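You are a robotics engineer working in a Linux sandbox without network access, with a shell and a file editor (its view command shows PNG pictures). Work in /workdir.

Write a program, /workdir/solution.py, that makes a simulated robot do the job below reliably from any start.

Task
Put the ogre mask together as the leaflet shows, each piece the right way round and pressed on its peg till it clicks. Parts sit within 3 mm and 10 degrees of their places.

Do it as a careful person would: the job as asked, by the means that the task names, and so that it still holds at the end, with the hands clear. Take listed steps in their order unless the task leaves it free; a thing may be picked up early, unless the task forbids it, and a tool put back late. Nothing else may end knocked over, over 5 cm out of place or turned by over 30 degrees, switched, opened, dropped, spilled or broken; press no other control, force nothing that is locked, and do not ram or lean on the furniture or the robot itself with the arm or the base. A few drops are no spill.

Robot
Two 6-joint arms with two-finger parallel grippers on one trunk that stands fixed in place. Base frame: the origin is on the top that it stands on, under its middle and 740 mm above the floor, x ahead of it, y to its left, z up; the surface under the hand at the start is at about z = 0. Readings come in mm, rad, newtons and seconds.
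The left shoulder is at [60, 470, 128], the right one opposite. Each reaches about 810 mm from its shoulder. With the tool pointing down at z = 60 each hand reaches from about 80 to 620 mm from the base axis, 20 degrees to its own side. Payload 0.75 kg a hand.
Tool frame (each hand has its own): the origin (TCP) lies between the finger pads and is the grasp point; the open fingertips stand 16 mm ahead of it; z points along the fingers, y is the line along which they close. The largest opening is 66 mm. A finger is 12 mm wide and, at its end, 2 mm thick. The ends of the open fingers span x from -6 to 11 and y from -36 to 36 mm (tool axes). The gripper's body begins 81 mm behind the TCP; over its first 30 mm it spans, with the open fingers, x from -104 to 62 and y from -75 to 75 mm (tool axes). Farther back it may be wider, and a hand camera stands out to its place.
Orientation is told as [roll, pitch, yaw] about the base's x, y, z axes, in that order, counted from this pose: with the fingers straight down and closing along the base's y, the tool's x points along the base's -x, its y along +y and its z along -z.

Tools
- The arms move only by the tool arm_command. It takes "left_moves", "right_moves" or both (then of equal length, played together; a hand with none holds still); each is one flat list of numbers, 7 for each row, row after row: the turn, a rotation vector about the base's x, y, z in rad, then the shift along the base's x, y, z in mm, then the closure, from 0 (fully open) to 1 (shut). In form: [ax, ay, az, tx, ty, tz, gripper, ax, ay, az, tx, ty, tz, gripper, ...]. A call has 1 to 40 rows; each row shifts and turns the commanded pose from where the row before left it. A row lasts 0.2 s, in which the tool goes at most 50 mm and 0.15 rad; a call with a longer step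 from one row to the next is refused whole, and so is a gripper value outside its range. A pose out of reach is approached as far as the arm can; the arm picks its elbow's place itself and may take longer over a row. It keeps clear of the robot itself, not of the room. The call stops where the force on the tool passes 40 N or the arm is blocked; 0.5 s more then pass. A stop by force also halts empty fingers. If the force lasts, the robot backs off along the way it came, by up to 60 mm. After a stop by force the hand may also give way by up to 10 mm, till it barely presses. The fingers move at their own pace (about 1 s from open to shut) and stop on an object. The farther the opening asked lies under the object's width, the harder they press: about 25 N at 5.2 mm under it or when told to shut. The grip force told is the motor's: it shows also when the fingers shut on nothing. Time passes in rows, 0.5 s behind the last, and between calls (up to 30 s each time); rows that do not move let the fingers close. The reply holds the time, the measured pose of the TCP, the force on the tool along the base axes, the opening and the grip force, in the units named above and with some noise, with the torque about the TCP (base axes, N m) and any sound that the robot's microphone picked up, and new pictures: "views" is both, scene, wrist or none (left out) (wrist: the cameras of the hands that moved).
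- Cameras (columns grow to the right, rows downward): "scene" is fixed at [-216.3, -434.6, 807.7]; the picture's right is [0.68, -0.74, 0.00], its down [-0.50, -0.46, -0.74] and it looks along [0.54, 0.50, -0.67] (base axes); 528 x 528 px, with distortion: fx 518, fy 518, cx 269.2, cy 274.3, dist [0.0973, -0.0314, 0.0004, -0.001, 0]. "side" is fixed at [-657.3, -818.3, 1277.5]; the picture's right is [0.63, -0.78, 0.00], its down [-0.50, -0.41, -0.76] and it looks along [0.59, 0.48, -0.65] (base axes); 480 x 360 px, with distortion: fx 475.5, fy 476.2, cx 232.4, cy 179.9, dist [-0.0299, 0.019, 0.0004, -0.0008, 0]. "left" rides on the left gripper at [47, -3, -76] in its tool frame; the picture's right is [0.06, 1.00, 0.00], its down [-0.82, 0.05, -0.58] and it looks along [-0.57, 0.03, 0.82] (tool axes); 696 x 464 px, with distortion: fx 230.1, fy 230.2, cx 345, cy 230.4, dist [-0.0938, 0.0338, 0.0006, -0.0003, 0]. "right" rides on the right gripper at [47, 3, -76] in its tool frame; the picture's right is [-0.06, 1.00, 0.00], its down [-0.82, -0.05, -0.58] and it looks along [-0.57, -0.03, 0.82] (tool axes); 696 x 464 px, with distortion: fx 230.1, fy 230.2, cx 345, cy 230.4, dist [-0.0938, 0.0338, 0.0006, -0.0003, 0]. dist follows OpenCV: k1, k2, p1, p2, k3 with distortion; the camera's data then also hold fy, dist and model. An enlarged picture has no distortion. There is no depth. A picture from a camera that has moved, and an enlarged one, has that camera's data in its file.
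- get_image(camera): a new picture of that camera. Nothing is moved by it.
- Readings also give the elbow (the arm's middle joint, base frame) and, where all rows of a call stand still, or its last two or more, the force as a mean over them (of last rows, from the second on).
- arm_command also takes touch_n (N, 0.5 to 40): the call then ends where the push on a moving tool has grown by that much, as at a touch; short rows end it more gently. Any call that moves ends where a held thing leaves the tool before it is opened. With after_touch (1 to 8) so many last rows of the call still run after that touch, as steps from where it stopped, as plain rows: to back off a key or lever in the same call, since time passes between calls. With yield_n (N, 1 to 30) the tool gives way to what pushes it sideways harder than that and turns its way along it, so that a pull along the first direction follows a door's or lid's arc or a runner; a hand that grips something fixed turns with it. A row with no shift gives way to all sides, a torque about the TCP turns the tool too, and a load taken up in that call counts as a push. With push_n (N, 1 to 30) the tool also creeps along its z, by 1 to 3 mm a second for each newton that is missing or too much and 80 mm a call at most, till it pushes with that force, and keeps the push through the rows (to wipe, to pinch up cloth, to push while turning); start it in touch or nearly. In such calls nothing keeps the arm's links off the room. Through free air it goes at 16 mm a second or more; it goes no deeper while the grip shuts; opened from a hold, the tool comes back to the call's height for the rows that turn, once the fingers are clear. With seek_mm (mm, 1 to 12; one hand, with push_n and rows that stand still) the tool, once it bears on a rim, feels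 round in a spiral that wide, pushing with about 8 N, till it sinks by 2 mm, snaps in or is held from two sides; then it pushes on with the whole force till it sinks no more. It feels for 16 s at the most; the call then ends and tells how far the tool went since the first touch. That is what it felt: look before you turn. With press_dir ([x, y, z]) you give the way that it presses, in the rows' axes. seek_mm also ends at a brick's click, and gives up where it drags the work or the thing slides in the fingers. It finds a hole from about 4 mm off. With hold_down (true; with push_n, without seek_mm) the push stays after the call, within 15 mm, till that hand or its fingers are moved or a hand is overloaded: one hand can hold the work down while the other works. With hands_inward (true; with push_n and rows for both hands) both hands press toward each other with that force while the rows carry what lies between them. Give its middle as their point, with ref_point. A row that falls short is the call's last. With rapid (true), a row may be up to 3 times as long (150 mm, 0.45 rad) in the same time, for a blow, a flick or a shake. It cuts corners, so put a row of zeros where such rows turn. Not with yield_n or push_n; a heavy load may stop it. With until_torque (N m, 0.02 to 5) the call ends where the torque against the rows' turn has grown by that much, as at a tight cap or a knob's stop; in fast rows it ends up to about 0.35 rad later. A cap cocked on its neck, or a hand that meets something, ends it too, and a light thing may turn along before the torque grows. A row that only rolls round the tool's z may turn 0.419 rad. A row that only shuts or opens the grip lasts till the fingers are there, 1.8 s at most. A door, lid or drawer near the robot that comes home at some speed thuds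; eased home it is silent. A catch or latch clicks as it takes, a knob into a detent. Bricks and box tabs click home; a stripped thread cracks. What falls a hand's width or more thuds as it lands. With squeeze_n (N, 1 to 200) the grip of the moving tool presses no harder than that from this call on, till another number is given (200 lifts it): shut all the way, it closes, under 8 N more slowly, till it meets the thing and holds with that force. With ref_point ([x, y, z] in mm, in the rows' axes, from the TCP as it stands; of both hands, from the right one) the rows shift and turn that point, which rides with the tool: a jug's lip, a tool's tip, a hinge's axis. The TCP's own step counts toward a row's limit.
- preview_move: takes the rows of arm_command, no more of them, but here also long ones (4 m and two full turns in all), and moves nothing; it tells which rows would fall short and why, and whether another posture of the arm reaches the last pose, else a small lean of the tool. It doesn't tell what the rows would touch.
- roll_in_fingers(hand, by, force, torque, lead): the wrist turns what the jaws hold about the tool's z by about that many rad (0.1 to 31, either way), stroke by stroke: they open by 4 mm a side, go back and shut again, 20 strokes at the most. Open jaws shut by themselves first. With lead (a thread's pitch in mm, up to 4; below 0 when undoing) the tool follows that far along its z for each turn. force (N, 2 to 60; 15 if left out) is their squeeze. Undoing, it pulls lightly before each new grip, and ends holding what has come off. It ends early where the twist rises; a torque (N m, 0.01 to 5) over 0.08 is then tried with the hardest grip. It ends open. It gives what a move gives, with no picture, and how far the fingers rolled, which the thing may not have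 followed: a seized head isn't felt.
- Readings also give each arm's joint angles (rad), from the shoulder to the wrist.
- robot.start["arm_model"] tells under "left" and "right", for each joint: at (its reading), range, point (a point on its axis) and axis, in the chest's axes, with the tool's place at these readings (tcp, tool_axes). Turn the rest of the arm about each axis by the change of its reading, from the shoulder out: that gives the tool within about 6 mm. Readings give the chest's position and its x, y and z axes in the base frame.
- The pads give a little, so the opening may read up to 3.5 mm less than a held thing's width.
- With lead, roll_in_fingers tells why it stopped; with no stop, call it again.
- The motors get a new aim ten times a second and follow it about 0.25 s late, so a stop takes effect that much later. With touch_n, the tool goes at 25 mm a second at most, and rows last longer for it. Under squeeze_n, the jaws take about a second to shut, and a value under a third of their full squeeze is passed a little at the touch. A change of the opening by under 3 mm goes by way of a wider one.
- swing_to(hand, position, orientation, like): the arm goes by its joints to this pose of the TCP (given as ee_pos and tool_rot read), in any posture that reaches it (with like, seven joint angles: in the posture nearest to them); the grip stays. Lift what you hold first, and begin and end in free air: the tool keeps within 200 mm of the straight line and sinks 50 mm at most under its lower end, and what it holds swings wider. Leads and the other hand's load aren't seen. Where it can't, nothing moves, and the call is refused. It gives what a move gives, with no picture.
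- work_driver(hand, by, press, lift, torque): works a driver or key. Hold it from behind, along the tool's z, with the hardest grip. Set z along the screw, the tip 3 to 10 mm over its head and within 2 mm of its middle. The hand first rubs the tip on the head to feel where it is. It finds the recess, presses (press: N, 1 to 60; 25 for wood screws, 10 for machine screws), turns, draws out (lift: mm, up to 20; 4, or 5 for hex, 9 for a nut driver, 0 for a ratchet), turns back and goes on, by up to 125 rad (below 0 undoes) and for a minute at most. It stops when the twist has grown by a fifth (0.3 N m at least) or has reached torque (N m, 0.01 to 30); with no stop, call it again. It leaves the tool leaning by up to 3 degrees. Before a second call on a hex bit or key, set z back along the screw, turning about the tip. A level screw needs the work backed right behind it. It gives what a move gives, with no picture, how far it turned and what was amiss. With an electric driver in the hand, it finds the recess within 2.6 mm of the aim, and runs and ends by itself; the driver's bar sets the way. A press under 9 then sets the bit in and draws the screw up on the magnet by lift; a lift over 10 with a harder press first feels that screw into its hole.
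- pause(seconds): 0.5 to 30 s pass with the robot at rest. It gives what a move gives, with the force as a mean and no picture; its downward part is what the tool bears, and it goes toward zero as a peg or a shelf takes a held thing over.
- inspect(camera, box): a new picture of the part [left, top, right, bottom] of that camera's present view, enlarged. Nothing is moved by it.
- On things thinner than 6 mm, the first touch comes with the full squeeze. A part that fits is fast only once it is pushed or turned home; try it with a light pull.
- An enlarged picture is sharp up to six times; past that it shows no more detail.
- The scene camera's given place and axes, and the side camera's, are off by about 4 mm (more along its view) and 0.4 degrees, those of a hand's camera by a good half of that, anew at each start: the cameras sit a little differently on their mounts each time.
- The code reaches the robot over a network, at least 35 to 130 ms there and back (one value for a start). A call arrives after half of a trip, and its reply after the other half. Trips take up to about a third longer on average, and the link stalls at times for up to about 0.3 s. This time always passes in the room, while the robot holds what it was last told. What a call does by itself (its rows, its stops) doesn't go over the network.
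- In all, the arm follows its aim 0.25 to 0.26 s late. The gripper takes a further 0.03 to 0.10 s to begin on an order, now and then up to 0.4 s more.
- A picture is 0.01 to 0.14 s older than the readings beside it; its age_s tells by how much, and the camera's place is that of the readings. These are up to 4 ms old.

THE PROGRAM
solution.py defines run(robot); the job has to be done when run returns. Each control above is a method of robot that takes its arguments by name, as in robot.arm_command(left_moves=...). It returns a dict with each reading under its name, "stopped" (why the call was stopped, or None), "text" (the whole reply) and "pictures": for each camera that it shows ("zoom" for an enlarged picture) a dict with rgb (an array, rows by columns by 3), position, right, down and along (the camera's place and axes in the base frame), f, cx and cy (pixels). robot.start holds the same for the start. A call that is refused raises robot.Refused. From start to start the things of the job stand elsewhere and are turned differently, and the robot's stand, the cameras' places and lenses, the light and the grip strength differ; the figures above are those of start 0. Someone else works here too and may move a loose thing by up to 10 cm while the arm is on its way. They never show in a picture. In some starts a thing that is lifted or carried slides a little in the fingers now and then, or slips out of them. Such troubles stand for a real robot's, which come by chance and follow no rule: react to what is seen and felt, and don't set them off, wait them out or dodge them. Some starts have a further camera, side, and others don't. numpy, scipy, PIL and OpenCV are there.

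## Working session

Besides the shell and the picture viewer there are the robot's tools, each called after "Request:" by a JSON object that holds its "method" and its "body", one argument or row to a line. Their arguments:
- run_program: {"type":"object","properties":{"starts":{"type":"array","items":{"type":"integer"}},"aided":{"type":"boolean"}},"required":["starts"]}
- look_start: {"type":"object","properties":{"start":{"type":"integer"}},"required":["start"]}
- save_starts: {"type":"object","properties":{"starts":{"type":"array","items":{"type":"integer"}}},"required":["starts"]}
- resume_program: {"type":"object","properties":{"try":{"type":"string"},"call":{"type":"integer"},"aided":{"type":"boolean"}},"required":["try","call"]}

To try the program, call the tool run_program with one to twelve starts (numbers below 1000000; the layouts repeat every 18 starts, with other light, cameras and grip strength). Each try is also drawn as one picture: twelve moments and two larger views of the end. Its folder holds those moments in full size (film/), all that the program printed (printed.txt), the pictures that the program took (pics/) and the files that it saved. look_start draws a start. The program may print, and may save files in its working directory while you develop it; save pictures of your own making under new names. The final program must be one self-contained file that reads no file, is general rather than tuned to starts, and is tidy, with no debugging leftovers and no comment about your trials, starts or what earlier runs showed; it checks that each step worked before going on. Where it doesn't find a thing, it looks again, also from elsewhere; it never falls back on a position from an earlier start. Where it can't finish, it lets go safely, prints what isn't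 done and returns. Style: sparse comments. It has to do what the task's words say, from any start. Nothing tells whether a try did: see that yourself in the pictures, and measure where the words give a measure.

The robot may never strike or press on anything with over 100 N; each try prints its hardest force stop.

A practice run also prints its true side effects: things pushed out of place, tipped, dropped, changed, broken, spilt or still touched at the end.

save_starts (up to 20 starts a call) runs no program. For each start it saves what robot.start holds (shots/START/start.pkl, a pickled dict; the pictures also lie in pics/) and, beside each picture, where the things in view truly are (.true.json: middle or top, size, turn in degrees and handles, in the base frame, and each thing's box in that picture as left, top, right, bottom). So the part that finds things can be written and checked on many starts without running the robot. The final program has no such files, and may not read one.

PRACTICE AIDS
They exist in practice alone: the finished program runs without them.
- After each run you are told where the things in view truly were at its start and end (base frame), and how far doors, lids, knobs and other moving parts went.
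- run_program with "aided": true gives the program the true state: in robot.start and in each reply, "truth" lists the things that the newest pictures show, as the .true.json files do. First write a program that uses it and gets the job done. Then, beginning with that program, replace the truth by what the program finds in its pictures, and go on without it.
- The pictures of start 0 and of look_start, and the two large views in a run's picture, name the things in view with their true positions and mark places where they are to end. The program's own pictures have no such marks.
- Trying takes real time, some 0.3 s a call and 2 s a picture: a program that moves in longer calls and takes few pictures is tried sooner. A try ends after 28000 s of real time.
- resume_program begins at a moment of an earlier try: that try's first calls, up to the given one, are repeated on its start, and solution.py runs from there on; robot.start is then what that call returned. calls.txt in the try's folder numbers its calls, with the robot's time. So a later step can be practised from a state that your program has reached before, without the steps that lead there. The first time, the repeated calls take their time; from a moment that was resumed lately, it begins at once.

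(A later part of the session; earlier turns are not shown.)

Request:
{"method": "run_program", "body": {
  "starts": [0,2,3,4]
}}

```text
start 0: the program ran to its end; ended at 1382 s after 944 calls; force stops 0; side effects: none; picture: runs/019_start0/film.png
truly, at the start (base frame, mm): ogre mask middle [309.0, -107.0, 19.0], turned -99.0 degrees; carved nose middle [151.0, 45.0, 15.0], turned -160.0 degrees; round eye middle [370.0, 213.0, 10.0], turned 22.0 degrees; round eye middle [517.0, 334.0, 10.0], turned -64.0 degrees; gilt diadem middle [451.0, 108.0, 12.0], turned -90.0 degrees; eyebrow middle [102.0, 284.0, 8.0], turned -143.0 degrees; eyebrow middle [317.0, 281.0, 8.0], turned 120.0 degrees; fanged mouth middle [280.0, 241.0, 8.0], turned 141.0 degrees; moustache middle [665.0, 238.0, 8.0], turned -15.0 degrees; ear ornament middle [362.0, 352.0, 10.0], turned 98.0 degrees; ear ornament middle [507.0, 189.0, 10.0], turned 36.0 degrees; brow jewel middle [313.0, 149.0, 8.0], turned -17.0 degrees; enamel tin middle [553.0, -534.0, 26.0], turned -99.0 degrees; enamel tin middle [535.0, -642.0, 26.0], turned -99.0 degrees; enamel tin middle [621.0, -489.0, 26.0], turned -99.0 degrees; enamel tin middle [603.0, -598.0, 26.0], turned -99.0 degrees
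truly, at the end (base frame, mm): ogre mask middle [295.0, -122.0, 19.0], turned -103.0 degrees; carved nose middle [296.0, -122.0, 45.0], turned -103.0 degrees; round eye middle [311.0, -160.0, 40.0], turned 12.0 degrees; round eye middle [327.0, -94.0, 40.0], turned -75.0 degrees; gilt diadem middle [389.0, -143.0, 42.0], turned -103.0 degrees; eyebrow middle [341.0, -169.0, 38.0], turned -103.0 degrees; eyebrow middle [357.0, -99.0, 38.0], turned -104.0 degrees; fanged mouth middle [224.0, -105.0, 37.0], turned -105.0 degrees; moustache middle [257.0, -113.0, 39.0], turned -106.0 degrees; ear ornament middle [281.0, -211.0, 24.0], turned 78.0 degrees; ear ornament middle [275.0, -244.0, 13.0], turned -9.0 degrees; brow jewel middle [313.0, 149.0, 8.0], turned -17.0 degrees; enamel tin middle [553.0, -534.0, 26.0], turned -99.0 degrees; enamel tin middle [621.0, -489.0, 26.0], turned -99.0 degrees; leaflet middle [619.0, -124.0, 133.0], turned -99.0 degrees; enamel tin middle [535.0, -642.0, 26.0], turned -99.0 degrees
truly, parts that move: desk fan speed dial turns from 0 (shut) to 120 (open) degrees: 0 at the start, 0 to 0 on the way, 0 at the end; desk fan vanes turns from 0 (shut) to 180 (open) degrees: 0 at the start, 0 to 0 on the way, 0 at the end
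Not done: ear ornament, jewel (no ear ornament is to be seen).
cpu 157 mounted 9 setbacks 9 ['mount: the ear ornament has come off', 'fetch: no ear ornament is to be seen', 'fetch: no ear ornament is to be seen', 'fetch: no ear ornament is to be seen']

start 2: the program ran to its end; ended at 1373 s after 1142 calls; force stops 0; side effects: none; picture: runs/019_start2/film.png
truly, at the start (base frame, mm): ogre mask middle [272.0, -91.0, 19.0], turned -91.0 degrees; carved nose middle [254.0, 169.0, 15.0], turned 137.0 degrees; round eye middle [497.0, 210.0, 10.0], turned 62.0 degrees; round eye middle [109.0, 160.0, 10.0], turned -30.0 degrees; gilt diadem middle [454.0, 112.0, 12.0], turned -93.0 degrees; eyebrow middle [101.0, 30.0, 8.0], turned 4.0 degrees; eyebrow middle [295.0, 267.0, 8.0], turned 100.0 degrees; fanged mouth middle [100.0, 291.0, 8.0], turned 8.0 degrees; moustache middle [384.0, 211.0, 8.0], turned -106.0 degrees; ear ornament middle [587.0, 302.0, 10.0], turned -158.0 degrees; ear ornament middle [221.0, 353.0, 10.0], turned 144.0 degrees; brow jewel middle [428.0, 313.0, 8.0], turned -178.0 degrees; leaflet middle [596.0, -143.0, 133.0], turned -99.0 degrees
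truly, at the end (base frame, mm): ogre mask middle [273.0, -97.0, 19.0], turned -94.0 degrees; carved nose middle [274.0, -97.0, 45.0], turned -93.0 degrees; round eye middle [299.0, -64.0, 40.0], turned 58.0 degrees; round eye middle [295.0, -132.0, 40.0], turned -35.0 degrees; gilt diadem middle [368.0, -103.0, 42.0], turned -94.0 degrees; eyebrow middle [326.0, -136.0, 38.0], turned -93.0 degrees; eyebrow middle [330.0, -64.0, 38.0], turned -94.0 degrees; fanged mouth middle [199.0, -92.0, 37.0], turned -96.0 degrees; moustache middle [233.0, -94.0, 37.0], turned -95.0 degrees; ear ornament middle [274.0, -187.0, 24.0], turned 87.0 degrees; ear ornament middle [285.0, -7.0, 24.0], turned 86.0 degrees; brow jewel middle [362.0, -102.0, 53.0], turned -177.0 degrees; enamel tin middle [553.0, -534.0, 26.0], turned -99.0 degrees; leaflet middle [596.0, -143.0, 133.0], turned -99.0 degrees; enamel tin middle [535.0, -642.0, 26.0], turned -99.0 degrees; enamel tin middle [603.0, -598.0, 26.0], turned -99.0 degrees
truly, parts that move: desk fan speed dial turns from 0 (shut) to 120 (open) degrees: 0 at the start, 0 to 0 on the way, 0 at the end
The mask is put together.
cpu 105 mounted 11 setbacks 3 ['see_piece: the mouth is not where it was', 'mount: the moustache does not go on its peg', 'mount: the moustache does not go on its peg']

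start 3: the program ran to its end; ended at 1085 s after 830 calls; force stops 0; side effects: none; picture: runs/019_start3/film.png
truly, at the start (base frame, mm): ogre mask middle [235.0, -130.0, 19.0], turned -95.0 degrees; carved nose middle [287.0, 99.0, 15.0], turned -78.0 degrees; round eye middle [292.0, 313.0, 10.0], turned -12.0 degrees; round eye middle [137.0, 99.0, 10.0], turned -122.0 degrees; gilt diadem middle [429.0, 80.0, 12.0], turned -85.0 degrees; eyebrow middle [179.0, 293.0, 8.0], turned 166.0 degrees; eyebrow middle [183.0, 152.0, 8.0], turned -82.0 degrees; fanged mouth middle [281.0, 191.0, 8.0], turned 43.0 degrees; moustache middle [408.0, 271.0, 8.0], turned 127.0 degrees; ear ornament middle [472.0, 351.0, 10.0], turned 50.0 degrees; ear ornament middle [537.0, 177.0, 10.0], turned 2.0 degrees; brow jewel middle [272.0, 267.0, 8.0], turned 43.0 degrees; leaflet middle [583.0, -159.0, 133.0], turned -99.0 degrees
truly, at the end (base frame, mm): ogre mask middle [222.0, -143.0, 19.0], turned -98.0 degrees; carved nose middle [223.0, -143.0, 45.0], turned -98.0 degrees; round eye middle [251.0, -113.0, 40.0], turned -21.0 degrees; round eye middle [241.0, -180.0, 40.0], turned -160.0 degrees; gilt diadem middle [317.0, -157.0, 42.0], turned -99.0 degrees; eyebrow middle [282.0, -115.0, 38.0], turned -99.0 degrees; eyebrow middle [271.0, -187.0, 38.0], turned -98.0 degrees; fanged mouth middle [149.0, -133.0, 38.0], turned -98.0 degrees; moustache middle [183.0, -138.0, 38.0], turned -98.0 degrees; ear ornament middle [241.0, -55.0, 24.0], turned -98.0 degrees; ear ornament middle [215.0, -233.0, 24.0], turned -97.0 degrees; brow jewel middle [310.0, -156.0, 53.0], turned 36.0 degrees; leaflet middle [583.0, -159.0, 133.0], turned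 -99.0 degrees; enamel tin middle [518.0, -569.0, 26.0], turned -99.0 degrees; enamel tin middle [586.0, -525.0, 26.0], turned -99.0 degrees; enamel tin middle [500.0, -678.0, 26.0], turned -99.0 degrees
truly, parts that move: desk fan speed dial turns from 0 (shut) to 120 (open) degrees: 0 at the start, 0 to 0 on the way, 0 at the end; desk fan vanes turns from 0 (shut) to 180 (open) degrees: 0 at the start, 0 to 0 on the way, 0 at the end
The mask is put together.
cpu 90 mounted 11 setbacks 1 ['see_piece: the diadem is not where it was']

start 4: the program ran to its end; ended at 1187 s after 891 calls; force stops 0; side effects: none; picture: runs/019_start4/film.png
truly, at the start (base frame, mm): ogre mask middle [308.0, -72.0, 19.0], turned -107.0 degrees; carved nose middle [330.0, 110.0, 15.0], turned -110.0 degrees; round eye middle [234.0, 150.0, 10.0], turned -152.0 degrees; round eye middle [487.0, 318.0, 10.0], turned 86.0 degrees; gilt diadem middle [640.0, 320.0, 12.0], turned -36.0 degrees; eyebrow middle [216.0, 300.0, 8.0], turned 140.0 degrees; eyebrow middle [114.0, 151.0, 8.0], turned -80.0 degrees; fanged mouth middle [97.0, 300.0, 8.0], turned 140.0 degrees; moustache middle [357.0, 207.0, 8.0], turned 133.0 degrees; ear ornament middle [464.0, 133.0, 10.0], turned -26.0 degrees; ear ornament middle [518.0, 197.0, 10.0], turned 72.0 degrees; brow jewel middle [262.0, 193.0, 8.0], turned -134.0 degrees; leaflet middle [597.0, -132.0, 133.0], turned -101.0 degrees
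truly, at the end (base frame, mm): ogre mask middle [295.0, -93.0, 19.0], turned -113.0 degrees; carved nose middle [296.0, -94.0, 45.0], turned -113.0 degrees; round eye middle [304.0, -134.0, 40.0], turned -172.0 degrees; round eye middle [330.0, -72.0, 40.0], turned 64.0 degrees; gilt diadem middle [383.0, -131.0, 42.0], turned -112.0 degrees; eyebrow middle [360.0, -82.0, 38.0], turned -110.0 degrees; eyebrow middle [332.0, -148.0, 38.0], turned -112.0 degrees; fanged mouth middle [227.0, -65.0, 38.0], turned -113.0 degrees; moustache middle [258.0, -78.0, 38.0], turned -114.0 degrees; ear ornament middle [266.0, -179.0, 24.0], turned -113.0 degrees; ear ornament middle [335.0, -13.0, 24.0], turned -113.0 degrees; brow jewel middle [377.0, -128.0, 53.0], turned -150.0 degrees; enamel tin middle [553.0, -534.0, 26.0], turned -99.0 degrees; leaflet middle [597.0, -132.0, 133.0], turned -101.0 degrees; enamel tin middle [535.0, -642.0, 26.0], turned -99.0 degrees; enamel tin middle [603.0, -598.0, 26.0], turned -99.0 degrees
truly, parts that move: desk fan speed dial turns from 0 (shut) to 120 (open) degrees: 0 at the start, 0 to 0 on the way, 0 at the end
The mask is put together.
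cpu 94 mounted 11 setbacks 1 ['see_piece: the diadem is not where it was']
```

```bash
cd /workdir
grep -n "ear orn" runs/019_start0/trace.txt | head -3; awk '$1>=690' runs/019_start0/trace.txt | cut -c1-170 | head -90
```

```text
222: 547 > fetch ear ornament <89.8 8.0 -15.6 | 0.0 0.0 0.0>
223: 547  > bring_near ear ornament<513.9 193.6 0.0 | 0.0 0.0 37.0> ((0.29 <0.0 0.0 12.0 | 0.0 0.0 90.0>) (0.65 <0.0 0.0 12.0 | 0.0 0.0 -90.0>))
224: 547   > pick L ear ornament<513.9 193.6 0.0 | 0.0 0.0 37.0> <0.0 0.0 5.0 | -11.5 0.0 -90.0>
 691  spot_pieces L -> None [0] jewe(320,150)
 694  spot_pieces L -> None [0] jewe(320,150)
 696  spot_pieces L -> None [0] jewe(320,150)
 700  spot_pieces R -> None [1] jewe(320,150)
 702  spot_pieces R -> None [0] jewe(320,150)
 705  spot_pieces L -> None [0] jewe(320,150)
 709  spot_pieces R -> None [1] jewe(320,150)
 711  spot_pieces R -> None [0] jewe(320,150)
 715  spot_pieces L -> None [0] jewe(320,150)
 718  spot_pieces L -> None [0] jewe(320,150)
 718 !! fetch: no ear ornament is to be seen
 718 > recover 
 718 > fetch ear ornament <-89.8 8.0 -15.6 | 0.0 0.0 0.0>
 720  spot_pieces L -> None [0] jewe(320,150)
 722  spot_pieces L -> None [0] jewe(320,150)
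 724  spot_pieces L -> None [0] jewe(320,150)
 726  spot_pieces L -> None [0] jewe(320,150)
 728  spot_pieces L -> None [0] jewe(320,150)
 732  spot_pieces R -> None [1] jewe(320,150)
 734  spot_pieces R -> None [0] jewe(320,150)
 737  spot_pieces L -> None [0] jewe(320,150)
 741  spot_pieces R -> None [1] jewe(320,150)
 743  spot_pieces R -> None [0] jewe(320,150)
 747  spot_pieces L -> None [0] jewe(320,150)
 750  spot_pieces L -> None [0] jewe(320,150)
 750 !! fetch: no ear ornament is to be seen
 750 > recover 
 750 > fetch ear ornament <-89.8 8.0 -15.6 | 0.0 0.0 0.0>
 752  spot_pieces L -> None [0] jewe(320,150)
 754  spot_pieces L -> None [0] jewe(320,150)
 756  spot_pieces L -> None [0] jewe(320,150)
 758  spot_pieces L -> None [0] jewe(320,150)
 760  spot_pieces L -> None [0] jewe(320,150)
 764  spot_pieces R -> None [1] jewe(320,150)
 766  spot_pieces R -> None [0] jewe(320,150)
 769  spot_pieces L -> None [0] jewe(320,150)
 774  spot_pieces R -> None [1] jewe(320,150)
 776  spot_pieces R -> None [0] jewe(320,150)
 780  spot_pieces L -> None [0] jewe(320,150)
 783  spot_pieces L -> None [0] jewe(320,150)
 783 !! fetch: no ear ornament is to be seen
 783 > recover 
 783 > fetch ear ornament <-89.8 8.0 -15.6 | 0.0 0.0 0.0>
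 785  spot_pieces L -> None [0] jewe(320,150)
 787  spot_pieces L -> None [0] jewe(320,150)
 789  spot_pieces L -> None [0] jewe(320,150)
 791  spot_pieces L -> None [0] jewe(320,150)
 793  spot_pieces L -> None [0] jewe(320,150)
 797  spot_pieces R -> None [1] jewe(320,150)
 799  spot_pieces R -> None [0] jewe(320,150)
 802  spot_pieces L -> None [0] jewe(320,150)
 806  spot_pieces R -> None [1] jewe(320,150)
 808  spot_pieces R -> None [0] jewe(320,150)
 812  spot_pieces L -> None [0] jewe(320,150)
 815  spot_pieces L -> None [0] jewe(320,150)
 815 !! fetch: no ear ornament is to be seen
 815 > recover 
 815 > fetch ear ornament <-89.8 8.0 -15.6 | 0.0 0.0 0.0>
 817  spot_pieces L -> None [0] jewe(320,150)
 819  spot_pieces L -> None [0] jewe(320,150)
 821  spot_pieces L -> None [0] jewe(320,150)
 823  spot_pieces L -> None [0] jewe(320,150)
 825  spot_pieces L -> None [0] jewe(320,150)
 829  spot_pieces R -> None [1] jewe(320,150)
 831  spot_pieces R -> None [0] jewe(320,150)
 834  spot_pieces L -> None [0] jewe(320,150)
 838  spot_pieces R -> None [1] jewe(320,150)
 841  spot_pieces R -> None [0] jewe(320,150)
 845  spot_pieces L -> None [0] jewe(320,150)
 848  spot_pieces L -> None [0] jewe(320,150)
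 848 !! fetch: no ear ornament is to be seen
 848 > recover 
 848 > fetch ear ornament <-89.8 8.0 -15.6 | 0.0 0.0 0.0>
 850  spot_pieces L -> None [0] jewe(320,150)
 852  spot_pieces L -> None [0] jewe(320,150)
 854  spot_pieces L -> None [0] jewe(320,150)
 856  spot_pieces L -> None [0] jewe(320,150)
 858  spot_pieces L -> None [0] jewe(320,150)
 862  spot_pieces R -> None [1] jewe(320,150)
 864  spot_pieces R -> None [0] jewe(320,150)
 867  spot_pieces L -> None [0] jewe(320,150)
 871  spot_pieces R -> None [1] jewe(320,150)
 873  spot_pieces R -> None [0] jewe(320,150)
 877  spot_pieces L -> None [0] jewe(320,150)
 880  spot_pieces L -> None [0] jewe(320,150)
 880 !! fetch: no ear ornament is to be seen
 880 > recover 
 880 > fetch ear ornament <-89.8 8.0 -15.6 | 0.0 0.0 0.0>
 882  spot_pieces L -> None [0] jewe(320,150)
 884  spot_pieces L -> None [0] jewe(320,150)
```

View /workdir/runs/019_start0/film.png

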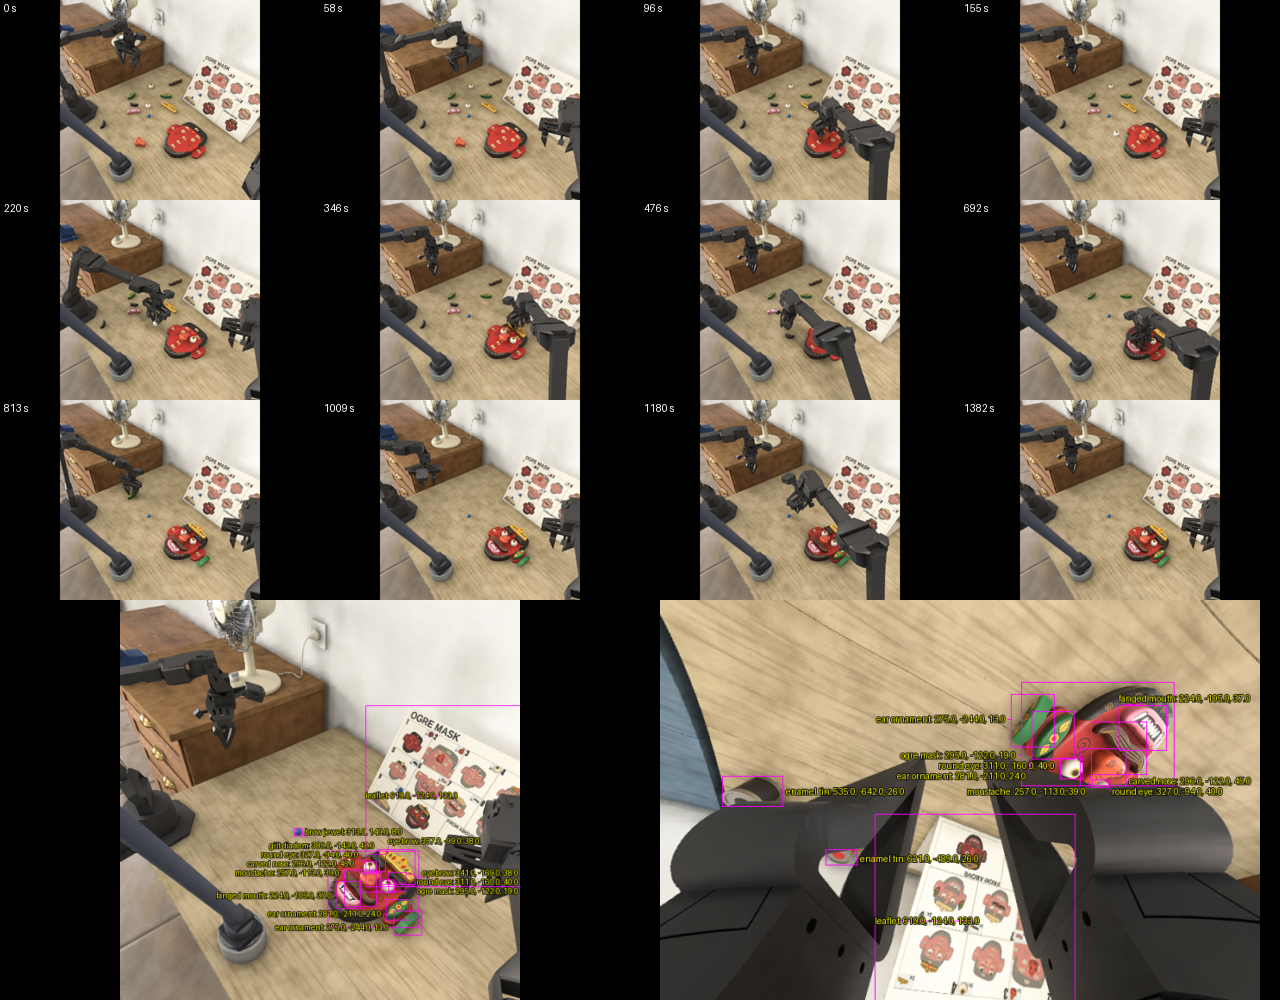

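```bash
cd /workdir && awk '$1>=547 && $1<690' runs/019_start0/trace.txt | cut -c1-170 | head -70
```

```text
 547  see_mask R -> True [0] fit(0.74,405)mask<308.4 -111.7 30.0 | 0.0 0.0 -100.2>
 547  offset R moustache <0.0 -38.0 0.0 | 0.0 0.0 0.0> -> (1.56 0.05) [0] fit(0.84,385)<-0.4 -0.3 1.5 | -0.9 0.3 -3.0>
 547 > fetch ear ornament <89.8 8.0 -15.6 | 0.0 0.0 0.0>
 547  > bring_near ear ornament<513.9 193.6 0.0 | 0.0 0.0 37.0> ((0.29 <0.0 0.0 12.0 | 0.0 0.0 90.0>) (0.65 <0.0 0.0 12.0 | 0.0 0.0 -90.0>))
 547   > pick L ear ornament<513.9 193.6 0.0 | 0.0 0.0 37.0> <0.0 0.0 5.0 | -11.5 0.0 -90.0>
 552    see_piece L ear ornament<513.9 193.6 0.0 | 0.0 0.0 37.0> True -> None [1] fit(0.91,313)ear ornament<513.9 193.4 0.0 | 0.0 0.0 36.9>
 554    see_piece L ear ornament<513.9 193.4 0.0 | 0.0 0.0 36.9> False -> None [1] fit(0.92,318)ear ornament<514.0 193.3 0.0 | 0.0 0.0 36.9>
 557    descend L <514.0 193.3 5.0 | -9.2 -6.9 -53.1> 1.20 -> 0.05 [3] <0.8 0.3 -0.1 | 0.1 -0.9 -0.1>
 560    see_held L -> None [1] fit(0.96,287) w 24.4 grasp <-0.1 0.9 5.5 | -12.9 -0.2 -90.8>
 560   > put_down L <258.0 30.0 0.0 | 0.0 0.0 37.0>
 565    see_held L -> None [1] fit(0.97,289) w 24.4 grasp <-0.1 1.0 5.7 | -12.7 -0.2 -90.7>
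 568    descend L <258.0 30.0 -1.0 | 0.0 0.0 37.0> 3 1.50 -> 0.57 [3] <-0.3 -0.7 0.6 | -1.5 0.2 -0.1>
 570  > pick R ear ornament<258.2 29.2 0.0 | 0.0 0.0 36.9> <0.0 0.0 12.0 | 0.0 0.0 90.0>
 576   see_piece R ear ornament<258.2 29.2 0.0 | 0.0 0.0 36.9> True -> None [1] fit(0.95,327)ear ornament<254.9 30.4 0.0 | 0.0 0.0 36.8>
 578   see_piece R ear ornament<254.9 30.4 0.0 | 0.0 0.0 36.8> False -> None [1] fit(0.92,319)ear ornament<254.5 30.7 0.0 | 0.0 0.0 36.9>
 581   descend R <254.5 30.7 12.0 | 0.0 0.0 126.9> 1.20 -> 0.88 [3] <0.2 -0.3 0.9 | -0.4 0.0 0.0>
 584   see_held R -> None [1] fit(0.76,237) w 24.5 grasp <-0.5 0.3 12.8 | -0.8 -0.3 89.5>
 584 > mount ear ornament <89.8 8.0 -15.6 | 0.0 0.0 0.0>
 588  see_held R -> None [0] fit(0.90,279) w 24.5 grasp <-0.4 0.8 12.5 | -0.2 -0.3 89.4>
 588  see_mask R -> True [0] fit(0.63,333)mask<308.8 -113.0 30.0 | 0.0 0.0 -100.5>
 592  descend R <300.3 -202.7 27.4 | 0.0 0.0 -100.5> 1.20 1.50 -> 0.03 [3] <-0.5 0.3 0.0 | 0.2 0.7 -0.1>
 593  see_held R -> None [0] fit(0.89,277) w 24.5 grasp <-0.4 0.8 12.5 | -0.3 -0.3 89.4>
 593  see_mask R -> True [0] fit(0.66,189)mask<308.7 -113.1 30.0 | 0.0 0.0 -100.5>
 594  descend R <300.2 -202.9 24.9 | 0.0 0.0 -100.5> 0.55 -> 0.34 [1] <-0.3 0.3 0.3 | 0.3 0.6 -0.1>
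 613  push_home R <300.2 -202.9 14.4 | 0.0 0.0 -100.5> -> 1.11 [20] clicks 8 <0.1 -3.0 1.1 | 0.7 1.6 0.3>
 616  see_mask R -> True [0] fit(0.71,294)mask<308.3 -113.6 30.0 | 0.0 0.0 -100.0>
 616  offset R ear ornament <89.8 8.0 -15.6 | 0.0 0.0 0.0> -> None [0] fit(0.13,42)<-2.8 0.1 0.2 | 0.1 -0.8 -2.1>
 616 !! mount: the ear ornament has come off
 616 > recover 
 616 > fetch ear ornament <89.8 8.0 -15.6 | 0.0 0.0 0.0>
 616  > bring_near ear ornament<367.9 353.2 0.0 | 0.0 0.0 98.9> ((0.29 <0.0 0.0 12.0 | 0.0 0.0 90.0>) (0.65 <0.0 0.0 12.0 | 0.0 0.0 -90.0>))
 616   > pick L ear ornament<367.9 353.2 0.0 | 0.0 0.0 98.9> <0.0 0.0 5.0 | 0.0 0.0 -90.0>
 621    see_piece L ear ornament<367.9 353.2 0.0 | 0.0 0.0 98.9> True -> None [1] fit(0.97,334)ear ornament<368.1 353.8 0.0 | 0.0 0.0 98.8>
 623    see_piece L ear ornament<368.1 353.8 0.0 | 0.0 0.0 98.8> False -> None [1] fit(0.98,340)ear ornament<368.2 353.9 0.0 | 0.0 0.0 98.8>
 627    descend L <368.2 353.9 5.0 | 0.0 0.0 8.8> 1.20 -> 0.07 [4] <0.2 0.5 0.1 | -0.1 -0.6 0.1>
 630    see_held L -> None [1] fit(0.88,267) w 24.4 grasp <-0.2 1.0 6.9 | -0.8 0.2 -90.5>
 630   > put_down L <258.0 30.0 0.0 | 0.0 0.0 98.9>
 635    see_held L -> None [1] fit(0.86,263) w 24.4 grasp <-0.3 1.5 7.5 | -0.3 0.3 -90.5>
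 638    descend L <258.0 30.0 -1.0 | 0.0 0.0 98.9> 3 1.50 -> -0.86 [3] <-0.1 0.1 -0.9 | -0.2 0.8 -0.0>
 640  > pick R ear ornament<257.9 29.9 0.0 | 0.0 0.0 -81.1> <0.0 0.0 12.0 | 0.0 0.0 90.0>
 646   see_piece R ear ornament<257.9 29.9 0.0 | 0.0 0.0 -81.1> True -> None [1] fit(0.96,332)ear ornament<255.8 29.0 0.0 | 0.0 0.0 -80.8>
 648   see_piece R ear ornament<255.8 29.0 0.0 | 0.0 0.0 -80.8> False -> None [1] fit(0.99,341)ear ornament<256.1 29.3 0.0 | 0.0 0.0 -80.7>
 652   descend R <256.1 29.3 12.0 | 0.0 0.0 9.3> 1.20 -> -0.59 [4] <-0.3 -0.5 -0.6 | 0.0 -0.1 -0.0>
 655   see_held R -> None [1] fit(0.88,271) w 24.2 grasp <-0.3 -1.5 10.4 | 0.6 -0.1 90.0>
 655 > mount ear ornament <89.8 8.0 -15.6 | 0.0 0.0 0.0>
 659  see_held R -> None [0] fit(0.89,273) w 24.2 grasp <-0.3 -1.2 10.1 | 1.0 -0.1 90.0>
 659  see_mask R -> True [0] fit(0.68,326)mask<308.5 -114.0 30.0 | 0.0 0.0 -100.3>
 662  descend R <300.3 -203.8 27.4 | 0.0 0.0 -100.3> 1.20 1.50 -> 1.47 [2] <0.3 0.5 1.5 | 0.1 0.4 -0.4>
 663  see_held R -> None [0] fit(0.89,272) w 24.2 grasp <-0.3 -1.2 10.2 | 0.9 -0.1 90.0>
 663  see_mask R -> True [0] fit(0.66,181)mask<308.3 -114.1 30.0 | 0.0 0.0 -100.3>
 664  descend R <300.2 -203.9 24.9 | 0.0 0.0 -100.3> 0.55 -> -0.56 [1] <-0.3 -0.4 -0.6 | 0.1 1.0 0.1>
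 676  ** right None heard=snap 
 677  push_home R <300.2 -203.9 14.4 | 0.0 0.0 -100.3> -> -3.69 [14] clicks 9 <3.8 -1.6 -3.9 | 0.7 1.1 -0.2>
 680  see_mask R -> False [0] fit(0.19,71)mask<308.3 -114.1 30.0 | 0.0 0.0 -100.3>
 680  > find_mask 
 683   search_mask R -> True [0] fit(0.67,1534)mask<306.4 -120.1 30.0 | 0.0 0.0 -102.0>
 684  offset R ear ornament <89.8 8.0 -15.6 | 0.0 0.0 0.0> -> (1.39 0.04) [0] fit(0.85,294)<0.4 -0.3 -1.3 | -1.6 -1.3 0.8>
 684 > fetch ear ornament <-89.8 8.0 -15.6 | 0.0 0.0 0.0>
 687  spot_pieces L -> None [0] jewe(320,150)
 689  spot_pieces L -> None [0] jewe(320,150)
```

```bash
cd /workdir && for r in 018_start1 019_start0 019_start2 019_start3 019_start4; do echo == $r; grep -E "push_home|offset|\*\*" runs/$r/trace.txt | grep -v "heard=snap" | sed -E 's/push_home R <[^>]*>/PH/; s/<[-0-9. ]*\| 0.0 0.0 0.0>//' | cut -c1-130; done
```

```text
== 018_start1
  77  PH -> 6.87 [8] clicks 0 <-1.8 0.7 6.8 | 1.0 1.5 -0.1>
  93  PH -> 9.67 [12] clicks 0 <-1.2 0.6 9.8 | 1.6 4.2 0.1>
 107  PH -> 1.24 [10] clicks 1 <0.1 -0.2 1.2 | 0.9 2.1 -0.4>
 110  offset R nose  -> (1.09 0.01) [0] fit(0.86,166)<0.1 -0.3 1.1 | -0.4 0.2 0.4>
 141  PH -> 0.98 [9] clicks 2 <1.5 -0.0 1.0 | 1.1 2.4 -0.8>
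 144  offset R eye  -> (0.60 0.01) [0] fit(0.98,129)<0.0 0.1 0.6 | -0.4 -0.7 0.1>
 180  PH -> 1.08 [12] clicks 3 <1.1 0.2 1.1 | 0.7 0.8 -0.3>
 183  offset R eye  -> (0.89 0.01) [0] fit(0.83,109)<0.1 -0.0 0.9 | -0.3 -0.6 0.0>
 241  PH -> 8.09 [9] clicks 3 <-0.3 0.1 8.0 | 0.5 1.0 -0.2>
 252  PH -> 8.11 [7] clicks 3 <-0.1 0.3 8.3 | 1.6 2.5 -0.2>
 262  PH -> 8.50 [6] clicks 3 <-0.1 0.2 8.5 | 0.4 0.4 0.3>
 275  PH -> 8.28 [8] clicks 3 <-0.8 0.4 8.1 | 1.0 1.6 -0.2>
 308  PH -> 1.18 [29] clicks 4 <-0.4 1.0 1.1 | 2.9 3.2 -0.3>
 311  offset R diadem  -> (0.95 0.01) [0] fit(0.98,715)<-0.1 0.7 0.6 | 0.2 0.4 -0.2>
 344  PH -> -0.43 [12] clicks 5 <2.8 -0.5 -0.4 | -0.1 0.5 -0.2>
 347  offset R eyebrow  -> (0.66 0.01) [0] fit(0.91,159)<-0.0 0.1 -0.6 | -0.3 0.2 -0.2>
 407  PH -> -0.04 [14] clicks 6 <1.8 0.3 -0.0 | -0.2 1.0 -0.0>
 410  offset R eyebrow  -> (0.27 0.02) [0] fit(0.80,140)<0.0 0.2 0.1 | -0.1 0.2 -1.1>
 461  PH -> 6.57 [6] clicks 6 <-1.5 0.5 6.6 | 0.4 1.6 0.2>
 479  PH -> -0.36 [14] clicks 7 <3.6 -0.4 -0.4 | 1.0 -0.0 -0.1>
 482  offset R mouth  -> (0.38 0.02) [0] fit(0.93,398)<-0.0 0.3 -0.3 | 1.0 -0.9 -0.4>
 555  PH -> -0.32 [14] clicks 8 <1.6 0.8 -0.2 | -0.3 0.7 0.1>
 556  ** right None heard=pop 
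 558  offset R moustache  -> (0.59 0.02) [0] fit(0.83,375)<-0.1 0.1 0.6 | 0.4 0.8 -0.0>
 619  PH -> -1.81 [12] clicks 9 <3.2 -0.8 -2.2 | 0.9 1.5 -0.6>
 622  offset R ear ornament  -> (3.01 0.01) [0] fit(0.96,332)<0.6 0.7 -2.9 | 0.5 -0.5 0.1>
 677  PH -> -1.86 [8] clicks 10 <1.5 0.4 -1.9 | 0.2 1.2 -0.1>
 680  offset R ear ornament  -> (1.63 0.01) [0] fit(0.93,322)<-0.1 0.6 -1.5 | 0.3 0.1 0.1>
 742  PH -> -2.54 [14] clicks 11 <4.3 -1.2 -2.6 | 0.2 0.2 -0.3>
 745  offset R jewel  -> None [0] fit(0.00,0)<-0.0 0.0 0.0 | 0.0 0.0 0.0>
== 019_start0
  80  PH -> 0.54 [20] clicks 1 <1.1 0.3 0.2 | 0.3 1.2 -0.1>
  83  offset R nose  -> (0.51 0.01) [0] fit(0.78,152)<0.1 -0.3 0.4 | -0.5 0.0 -0.0>
 141  PH -> 0.69 [13] clicks 2 <1.3 0.3 0.7 | 1.1 1.4 -0.4>
 144  offset R eye  -> (0.54 0.01) [0] fit(0.89,116)<0.0 0.0 0.5 | -0.2 -0.4 0.0>
 201  PH -> 0.91 [10] clicks 3 <1.9 0.2 0.8 | 0.4 1.0 -0.3>
 204  offset R eye  -> (0.80 0.01) [0] fit(0.95,124)<0.1 -0.1 0.8 | -0.5 -0.3 -0.0>
 263  PH -> -0.74 [11] clicks 4 <1.2 0.8 -0.7 | 0.3 0.9 -0.3>
 266  offset R diadem  -> (0.32 0.02) [0] fit(0.99,722)<0.2 0.2 0.2 | -0.7 -0.8 0.1>
 329  PH -> -0.40 [16] clicks 5 <1.8 -0.4 -0.4 | 0.5 0.9 -0.4>
 332  offset R eyebrow  -> (0.55 0.01) [0] fit(0.96,172)<-0.1 0.1 -0.5 | -0.5 0.4 -0.4>
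 394  PH -> -1.03 [14] clicks 6 <0.9 0.5 -1.2 | 1.2 1.9 -0.2>
 397  offset R eyebrow  -> (0.13 0.02) [0] fit(0.82,142)<0.1 0.1 -0.0 | -0.1 -0.2 -1.1>
 452  PH -> 0.29 [7] clicks 7 <0.9 0.9 0.3 | 0.3 1.7 -0.5>
 455  offset R mouth  -> (0.31 0.03) [0] fit(0.93,400)<-0.0 0.3 -0.1 | 1.0 -0.7 -0.9>
 520  PH -> 6.00 [7] clicks 7 <-0.3 0.3 6.1 | 0.9 1.4 -0.2>
 544  PH -> 2.23 [20] clicks 8 <1.3 1.4 2.2 | -0.4 1.8 -0.2>
 545  ** right None heard=pop, pop 
 547  offset R moustache  -> (1.56 0.05) [0] fit(0.84,385)<-0.4 -0.3 1.5 | -0.9 0.3 -3.0>
 613  PH -> 1.11 [20] clicks 8 <0.1 -3.0 1.1 | 0.7 1.6 0.3>
 616  offset R ear ornament  -> None [0] fit(0.13,42)<-2.8 0.1 0.2 | 0.1 -0.8 -2.1>
 677  PH -> -3.69 [14] clicks 9 <3.8 -1.6 -3.9 | 0.7 1.1 -0.2>
 684  offset R ear ornament  -> (1.39 0.04) [0] fit(0.85,294)<0.4 -0.3 -1.3 | -1.6 -1.3 0.8>
== 019_start2
  90  PH -> 8.48 [6] clicks 0 <0.1 0.5 8.5 | 0.5 0.8 0.2>
 104  PH -> 8.38 [10] clicks 0 <-0.6 0.6 8.4 | 0.1 0.9 -0.1>
 117  PH -> 8.37 [9] clicks 0 <-0.8 0.7 8.5 | 1.3 3.0 -0.1>
 132  PH -> 8.45 [10] clicks 0 <-0.0 0.3 8.5 | 0.1 1.7 -0.1>
 149  PH -> 8.42 [12] clicks 0 <-0.5 0.6 8.4 | 0.2 0.6 -0.0>
 174  PH -> 0.65 [20] clicks 1 <1.1 -1.3 0.4 | 0.5 2.6 -0.4>
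 177  offset R nose  -> (0.92 0.01) [0] fit(0.87,169)<-0.1 -0.2 0.9 | -0.2 0.5 -0.0>
 240  PH -> 0.96 [14] clicks 2 <0.7 -1.5 1.0 | 1.3 1.0 0.3>
 243  offset R eye  -> (0.64 0.02) [0] fit(0.97,127)<0.1 -0.0 0.6 | -0.5 -0.7 0.1>
 302  PH -> 1.01 [11] clicks 3 <-0.0 -1.3 1.0 | 1.2 1.6 -0.1>
 305  offset R eye  -> (0.94 0.01) [0] fit(0.82,107)<0.1 -0.1 0.9 | -0.1 -0.3 0.1>
 362  PH -> 8.12 [10] clicks 3 <-0.6 0.5 8.3 | 0.2 0.6 0.2>
 376  PH -> 0.78 [11] clicks 4 <-0.5 -1.4 0.6 | 0.7 1.2 0.0>
 379  offset R diadem  -> (0.74 0.02) [0] fit(0.99,711)<0.1 0.4 0.6 | -0.6 -0.7 -0.2>
 412  PH -> 1.34 [11] clicks 5 <1.4 -0.1 0.5 | 0.5 1.2 -0.2>
 415  offset R eyebrow  -> (0.52 0.03) [0] fit(0.70,126)<0.1 0.5 -0.1 | 0.5 -0.7 1.4>
 481  PH -> 0.34 [21] clicks 5 <-2.5 0.7 0.6 | 1.2 2.0 0.3>
 484  offset R eyebrow  -> (0.64 0.08) [0] fit(0.60,106)<-0.5 0.3 -0.3 | 0.2 0.9 -4.4>
 497  offset R eyebrow  -> (0.81 0.03) [0] fit(0.91,122)<0.4 -0.2 -0.7 | -0.9 -1.6 -0.2>
 563  PH -> 0.13 [14] clicks 7 <0.6 -1.2 0.1 | 0.8 1.2 0.4>
 566  offset R mouth  -> (0.35 0.02) [0] fit(0.95,409)<-0.0 0.3 -0.2 | 0.8 -0.9 0.2>
 620  PH -> 6.58 [10] clicks 7 <0.3 0.7 6.6 | 0.9 2.2 -0.2>
 638  PH -> 6.58 [13] clicks 7 <-0.7 0.5 6.8 | 1.3 1.0 -0.1>
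 656  PH -> 6.95 [14] clicks 7 <0.0 0.5 7.1 | -0.4 1.4 -0.1>
 666  PH -> 7.21 [6] clicks 7 <-0.2 0.2 7.3 | 1.1 1.2 -0.0>
 678  PH -> 9.60 [7] clicks 7 <-0.4 0.7 9.6 | 0.8 0.7 -0.0>
 693  PH -> 8.19 [11] clicks 7 <-0.4 -0.1 8.2 | -0.4 0.8 0.2>
 752  PH -> 5.51 [13] clicks 7 <-0.6 2.2 5.6 | 0.8 1.9 -0.3>
 767  PH -> 5.70 [11] clicks 7 <-0.3 0.5 5.7 | 0.8 0.9 -0.1>
 780  PH -> 5.94 [9] clicks 7 <-0.0 -0.2 6.0 | -0.8 0.9 0.1>
 790  PH -> 8.41 [6] clicks 7 <0.1 0.4 8.4 | 1.1 1.1 -0.4>
 801  PH -> 9.44 [6] clicks 7 <-0.1 0.1 9.4 | 1.0 0.5 -0.2>
 814  PH -> 7.51 [8] clicks 7 <0.3 0.8 7.5 | 1.0 3.0 0.1>
 862  PH -> 5.72 [7] clicks 7 <0.4 0.8 5.7 | 1.0 1.6 -0.4>
 876  PH -> 6.03 [10] clicks 7 <0.4 0.1 6.0 | 0.8 0.6 -0.0>
 891  PH -> 6.64 [11] clicks 7 <0.0 -0.0 6.6 | -0.2 1.7 -0.1>
 906  PH -> 8.63 [11] clicks 7 <-0.4 -0.4 8.5 | 0.5 0.4 0.1>
 918  PH -> 8.51 [8] clicks 7 <-0.9 -0.0 8.8 | 0.9 0.6 0.1>
 941  PH -> 3.95 [19] clicks 8 <-3.5 0.8 4.0 | 3.3 7.0 -0.6>
 942  ** right None heard=pop 
 943  ** right None heard=pop 
 944  offset R moustache  -> (0.57 0.04) [0] fit(0.85,374)<0.3 -0.1 0.5 | -0.6 -1.4 -1.3>
1007  PH -> -2.63 [17] clicks 9 <2.9 -0.6 -2.7 | 1.9 2.1 -0.0>
1013  offset R ear ornament  -> (2.20 0.05) [0] fit(0.96,331)<0.5 0.5 -2.1 | 1.2 -2.3 1.2>
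1067  PH -> -1.87 [9] clicks 10 <0.9 -0.7 -2.0 | 0.4 1.3 -0.2>
1070  offset R ear ornament  -> (1.66 0.01) [0] fit(0.98,338)<-0.8 -0.1 -1.5 | 0.7 0.2 0.3>
1138  PH -> 1.39 [19] clicks 11 <-0.1 -0.9 1.4 | 0.6 0.1 0.3>
1141  offset R jewel  -> None [0] fit(0.00,0)<0.0 0.0 0.0 | 0.0 0.0 0.0>
== 019_start3
 100  PH -> 8.43 [12] clicks 0 <-0.4 1.1 8.4 | 0.4 1.1 0.3>
 123  PH -> 0.34 [19] clicks 1 <1.9 -0.4 0.2 | 0.1 1.2 -0.1>
 126  offset R nose  -> (0.99 0.00) [0] fit(0.87,169)<-0.1 -0.2 1.0 | -0.1 0.2 -0.0>
 180  PH -> 7.52 [9] clicks 1 <-1.4 1.0 7.5 | 0.8 1.8 -0.2>
 194  PH -> 0.69 [10] clicks 2 <1.6 -0.0 0.6 | 0.1 0.0 0.1>
 197  offset R eye  -> (0.56 0.01) [0] fit(0.98,129)<-0.0 0.1 0.6 | -0.4 -0.5 0.1>
 255  PH -> 0.41 [11] clicks 3 <1.9 0.4 0.4 | 0.6 1.5 -0.2>
 258  offset R eye  -> (0.80 0.01) [0] fit(0.79,104)<0.1 -0.1 0.8 | -0.3 -0.7 0.1>
 342  PH -> 7.19 [8] clicks 3 <-1.8 -1.1 7.2 | 0.7 0.9 0.2>
 355  PH -> 0.32 [9] clicks 4 <2.5 0.7 0.4 | 0.8 1.4 -0.6>
 358  offset R diadem  -> (0.80 0.02) [0] fit(0.99,720)<0.2 0.3 0.7 | -0.6 -0.8 -0.4>
 409  PH -> 6.65 [8] clicks 4 <-1.1 0.3 6.5 | 0.9 1.6 0.1>
 427  PH -> -0.42 [14] clicks 5 <3.3 -0.8 -0.4 | 1.1 2.7 -0.5>
 430  offset R eyebrow  -> (0.39 0.01) [0] fit(0.95,168)<0.1 0.2 -0.3 | -0.5 -0.0 -0.6>
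 489  PH -> -1.32 [11] clicks 6 <1.6 0.1 -1.3 | 0.4 1.2 -0.2>
 492  offset R eyebrow  -> (0.39 0.01) [0] fit(0.81,140)<-0.0 -0.2 -0.3 | -0.5 -0.3 -0.5>
 566  PH -> -0.18 [24] clicks 7 <1.6 -0.1 -0.2 | 0.2 1.9 -0.1>
 569  offset R mouth  -> (0.19 0.02) [0] fit(0.97,414)<-0.0 0.2 -0.0 | 0.6 -0.8 0.0>
 639  PH -> -0.42 [20] clicks 8 <1.5 0.6 -0.3 | 0.1 1.1 -0.0>
 642  offset R moustache  -> (0.88 0.02) [0] fit(0.88,382)<-0.1 -0.0 0.9 | -0.0 0.9 -0.2>
 704  PH -> -2.24 [14] clicks 9 <4.7 -2.6 -2.3 | 0.8 1.6 -0.6>
 711  offset R ear ornament  -> (3.32 0.10) [0] fit(0.96,94)<2.6 -2.0 -0.1 | -1.8 -4.4 3.3>
 766  PH -> -2.08 [11] clicks 10 <2.4 -0.9 -2.1 | 0.3 0.7 0.1>
 769  offset R ear ornament  -> (1.90 0.00) [0] fit(0.98,338)<-0.3 0.3 -1.9 | 0.1 -0.1 -0.0>
 826  PH -> -2.63 [13] clicks 11 <3.0 -0.9 -2.6 | 0.6 0.8 -0.1>
 829  offset R jewel  -> None [0] fit(0.00,0)<0.0 0.0 0.0 | 0.0 -0.0 0.0>
== 019_start4
  93  PH -> 8.26 [6] clicks 0 <-1.8 0.4 8.3 | 0.7 1.1 -0.2>
 109  PH -> 8.05 [12] clicks 0 <-1.1 0.2 8.1 | 1.2 2.3 0.0>
 123  PH -> 8.72 [11] clicks 0 <-0.8 0.3 8.7 | 1.8 3.0 0.0>
 137  PH -> 8.13 [9] clicks 0 <-1.7 0.4 8.1 | 1.6 2.2 0.2>
 152  PH -> 8.88 [10] clicks 0 <-0.5 0.4 8.9 | 1.1 2.5 0.3>
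 171  PH -> 0.70 [13] clicks 1 <0.9 -0.6 0.7 | -0.1 1.8 -0.0>
 174  offset R nose  -> (0.66 0.01) [0] fit(0.84,163)<0.1 -0.3 0.6 | -0.5 0.2 -0.1>
 228  PH -> 0.92 [8] clicks 2 <1.7 -1.5 0.9 | 0.5 0.6 0.5>
 231  offset R eye  -> (0.99 0.01) [0] fit(0.88,115)<0.1 0.0 1.0 | -0.3 0.3 -0.0>
 290  PH -> 0.85 [15] clicks 3 <0.7 -1.1 0.9 | -0.0 0.6 0.1>
 293  offset R eye  -> (0.68 0.01) [0] fit(0.94,124)<0.0 0.0 0.7 | -0.4 -0.6 -0.0>
 360  PH -> 7.74 [9] clicks 3 <0.6 0.1 7.7 | 0.0 0.5 -0.0>
 377  PH -> -0.11 [14] clicks 4 <3.6 -2.6 -0.1 | -0.0 1.1 -0.2>
 380  offset R diadem  -> (0.58 0.02) [0] fit(1.00,736)<0.2 0.3 0.5 | -0.7 -0.7 0.7>
 436  PH -> 6.17 [10] clicks 4 <-1.2 0.7 6.2 | 0.4 1.3 -0.0>
 454  PH -> -1.28 [14] clicks 5 <1.7 -1.8 -1.3 | 0.9 2.0 0.4>
 457  offset R eyebrow  -> (0.39 0.01) [0] fit(0.90,157)<0.3 0.0 -0.2 | -0.3 -0.6 0.4>
 517  PH -> -2.35 [13] clicks 6 <2.9 -1.6 -2.3 | 0.4 0.2 -0.1>
 520  offset R eyebrow  -> (0.40 0.05) [0] fit(0.87,155)<0.0 0.4 0.1 | 0.2 0.2 2.7>
 585  PH -> 0.13 [14] clicks 7 <0.5 -1.9 0.0 | 0.2 1.7 0.2>
 588  offset R mouth  -> (0.37 0.02) [0] fit(0.93,398)<-0.1 0.3 -0.1 | 1.2 -0.6 -0.0>
 647  PH -> -0.30 [10] clicks 8 <0.7 -1.4 -0.2 | -0.0 1.5 0.1>
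 650  offset R moustache  -> (0.72 0.02) [0] fit(0.83,355)<-0.2 0.0 0.7 | 0.0 1.0 -0.8>
 713  PH -> -3.47 [14] clicks 9 <2.5 0.3 -3.5 | 0.8 1.8 -0.2>
 716  offset R ear ornament  -> (2.96 0.00) [0] fit(0.97,336)<0.1 0.8 -2.8 | 0.2 -0.1 0.1>
 781  PH -> -2.03 [21] clicks 10 <2.7 -0.2 -2.1 | 0.1 0.2 0.1>
 784  offset R ear ornament  -> (1.69 0.01) [0] fit(0.98,338)<-0.3 0.4 -1.6 | 0.4 -0.1 -0.0>
 851  PH -> -3.10 [22] clicks 10 <4.5 -2.2 -3.0 | 0.2 0.4 -0.1>
 853  ** right None heard=pop 
 887  PH -> -2.03 [23] clicks 12 <2.5 -1.4 -2.0 | 0.4 1.2 -0.0>
 888  ** right None heard=pop 
 890  offset R jewel  -> None [0] fit(0.00,0)<0.0 0.0 -0.0 | -0.0 0.0 -0.0>
```

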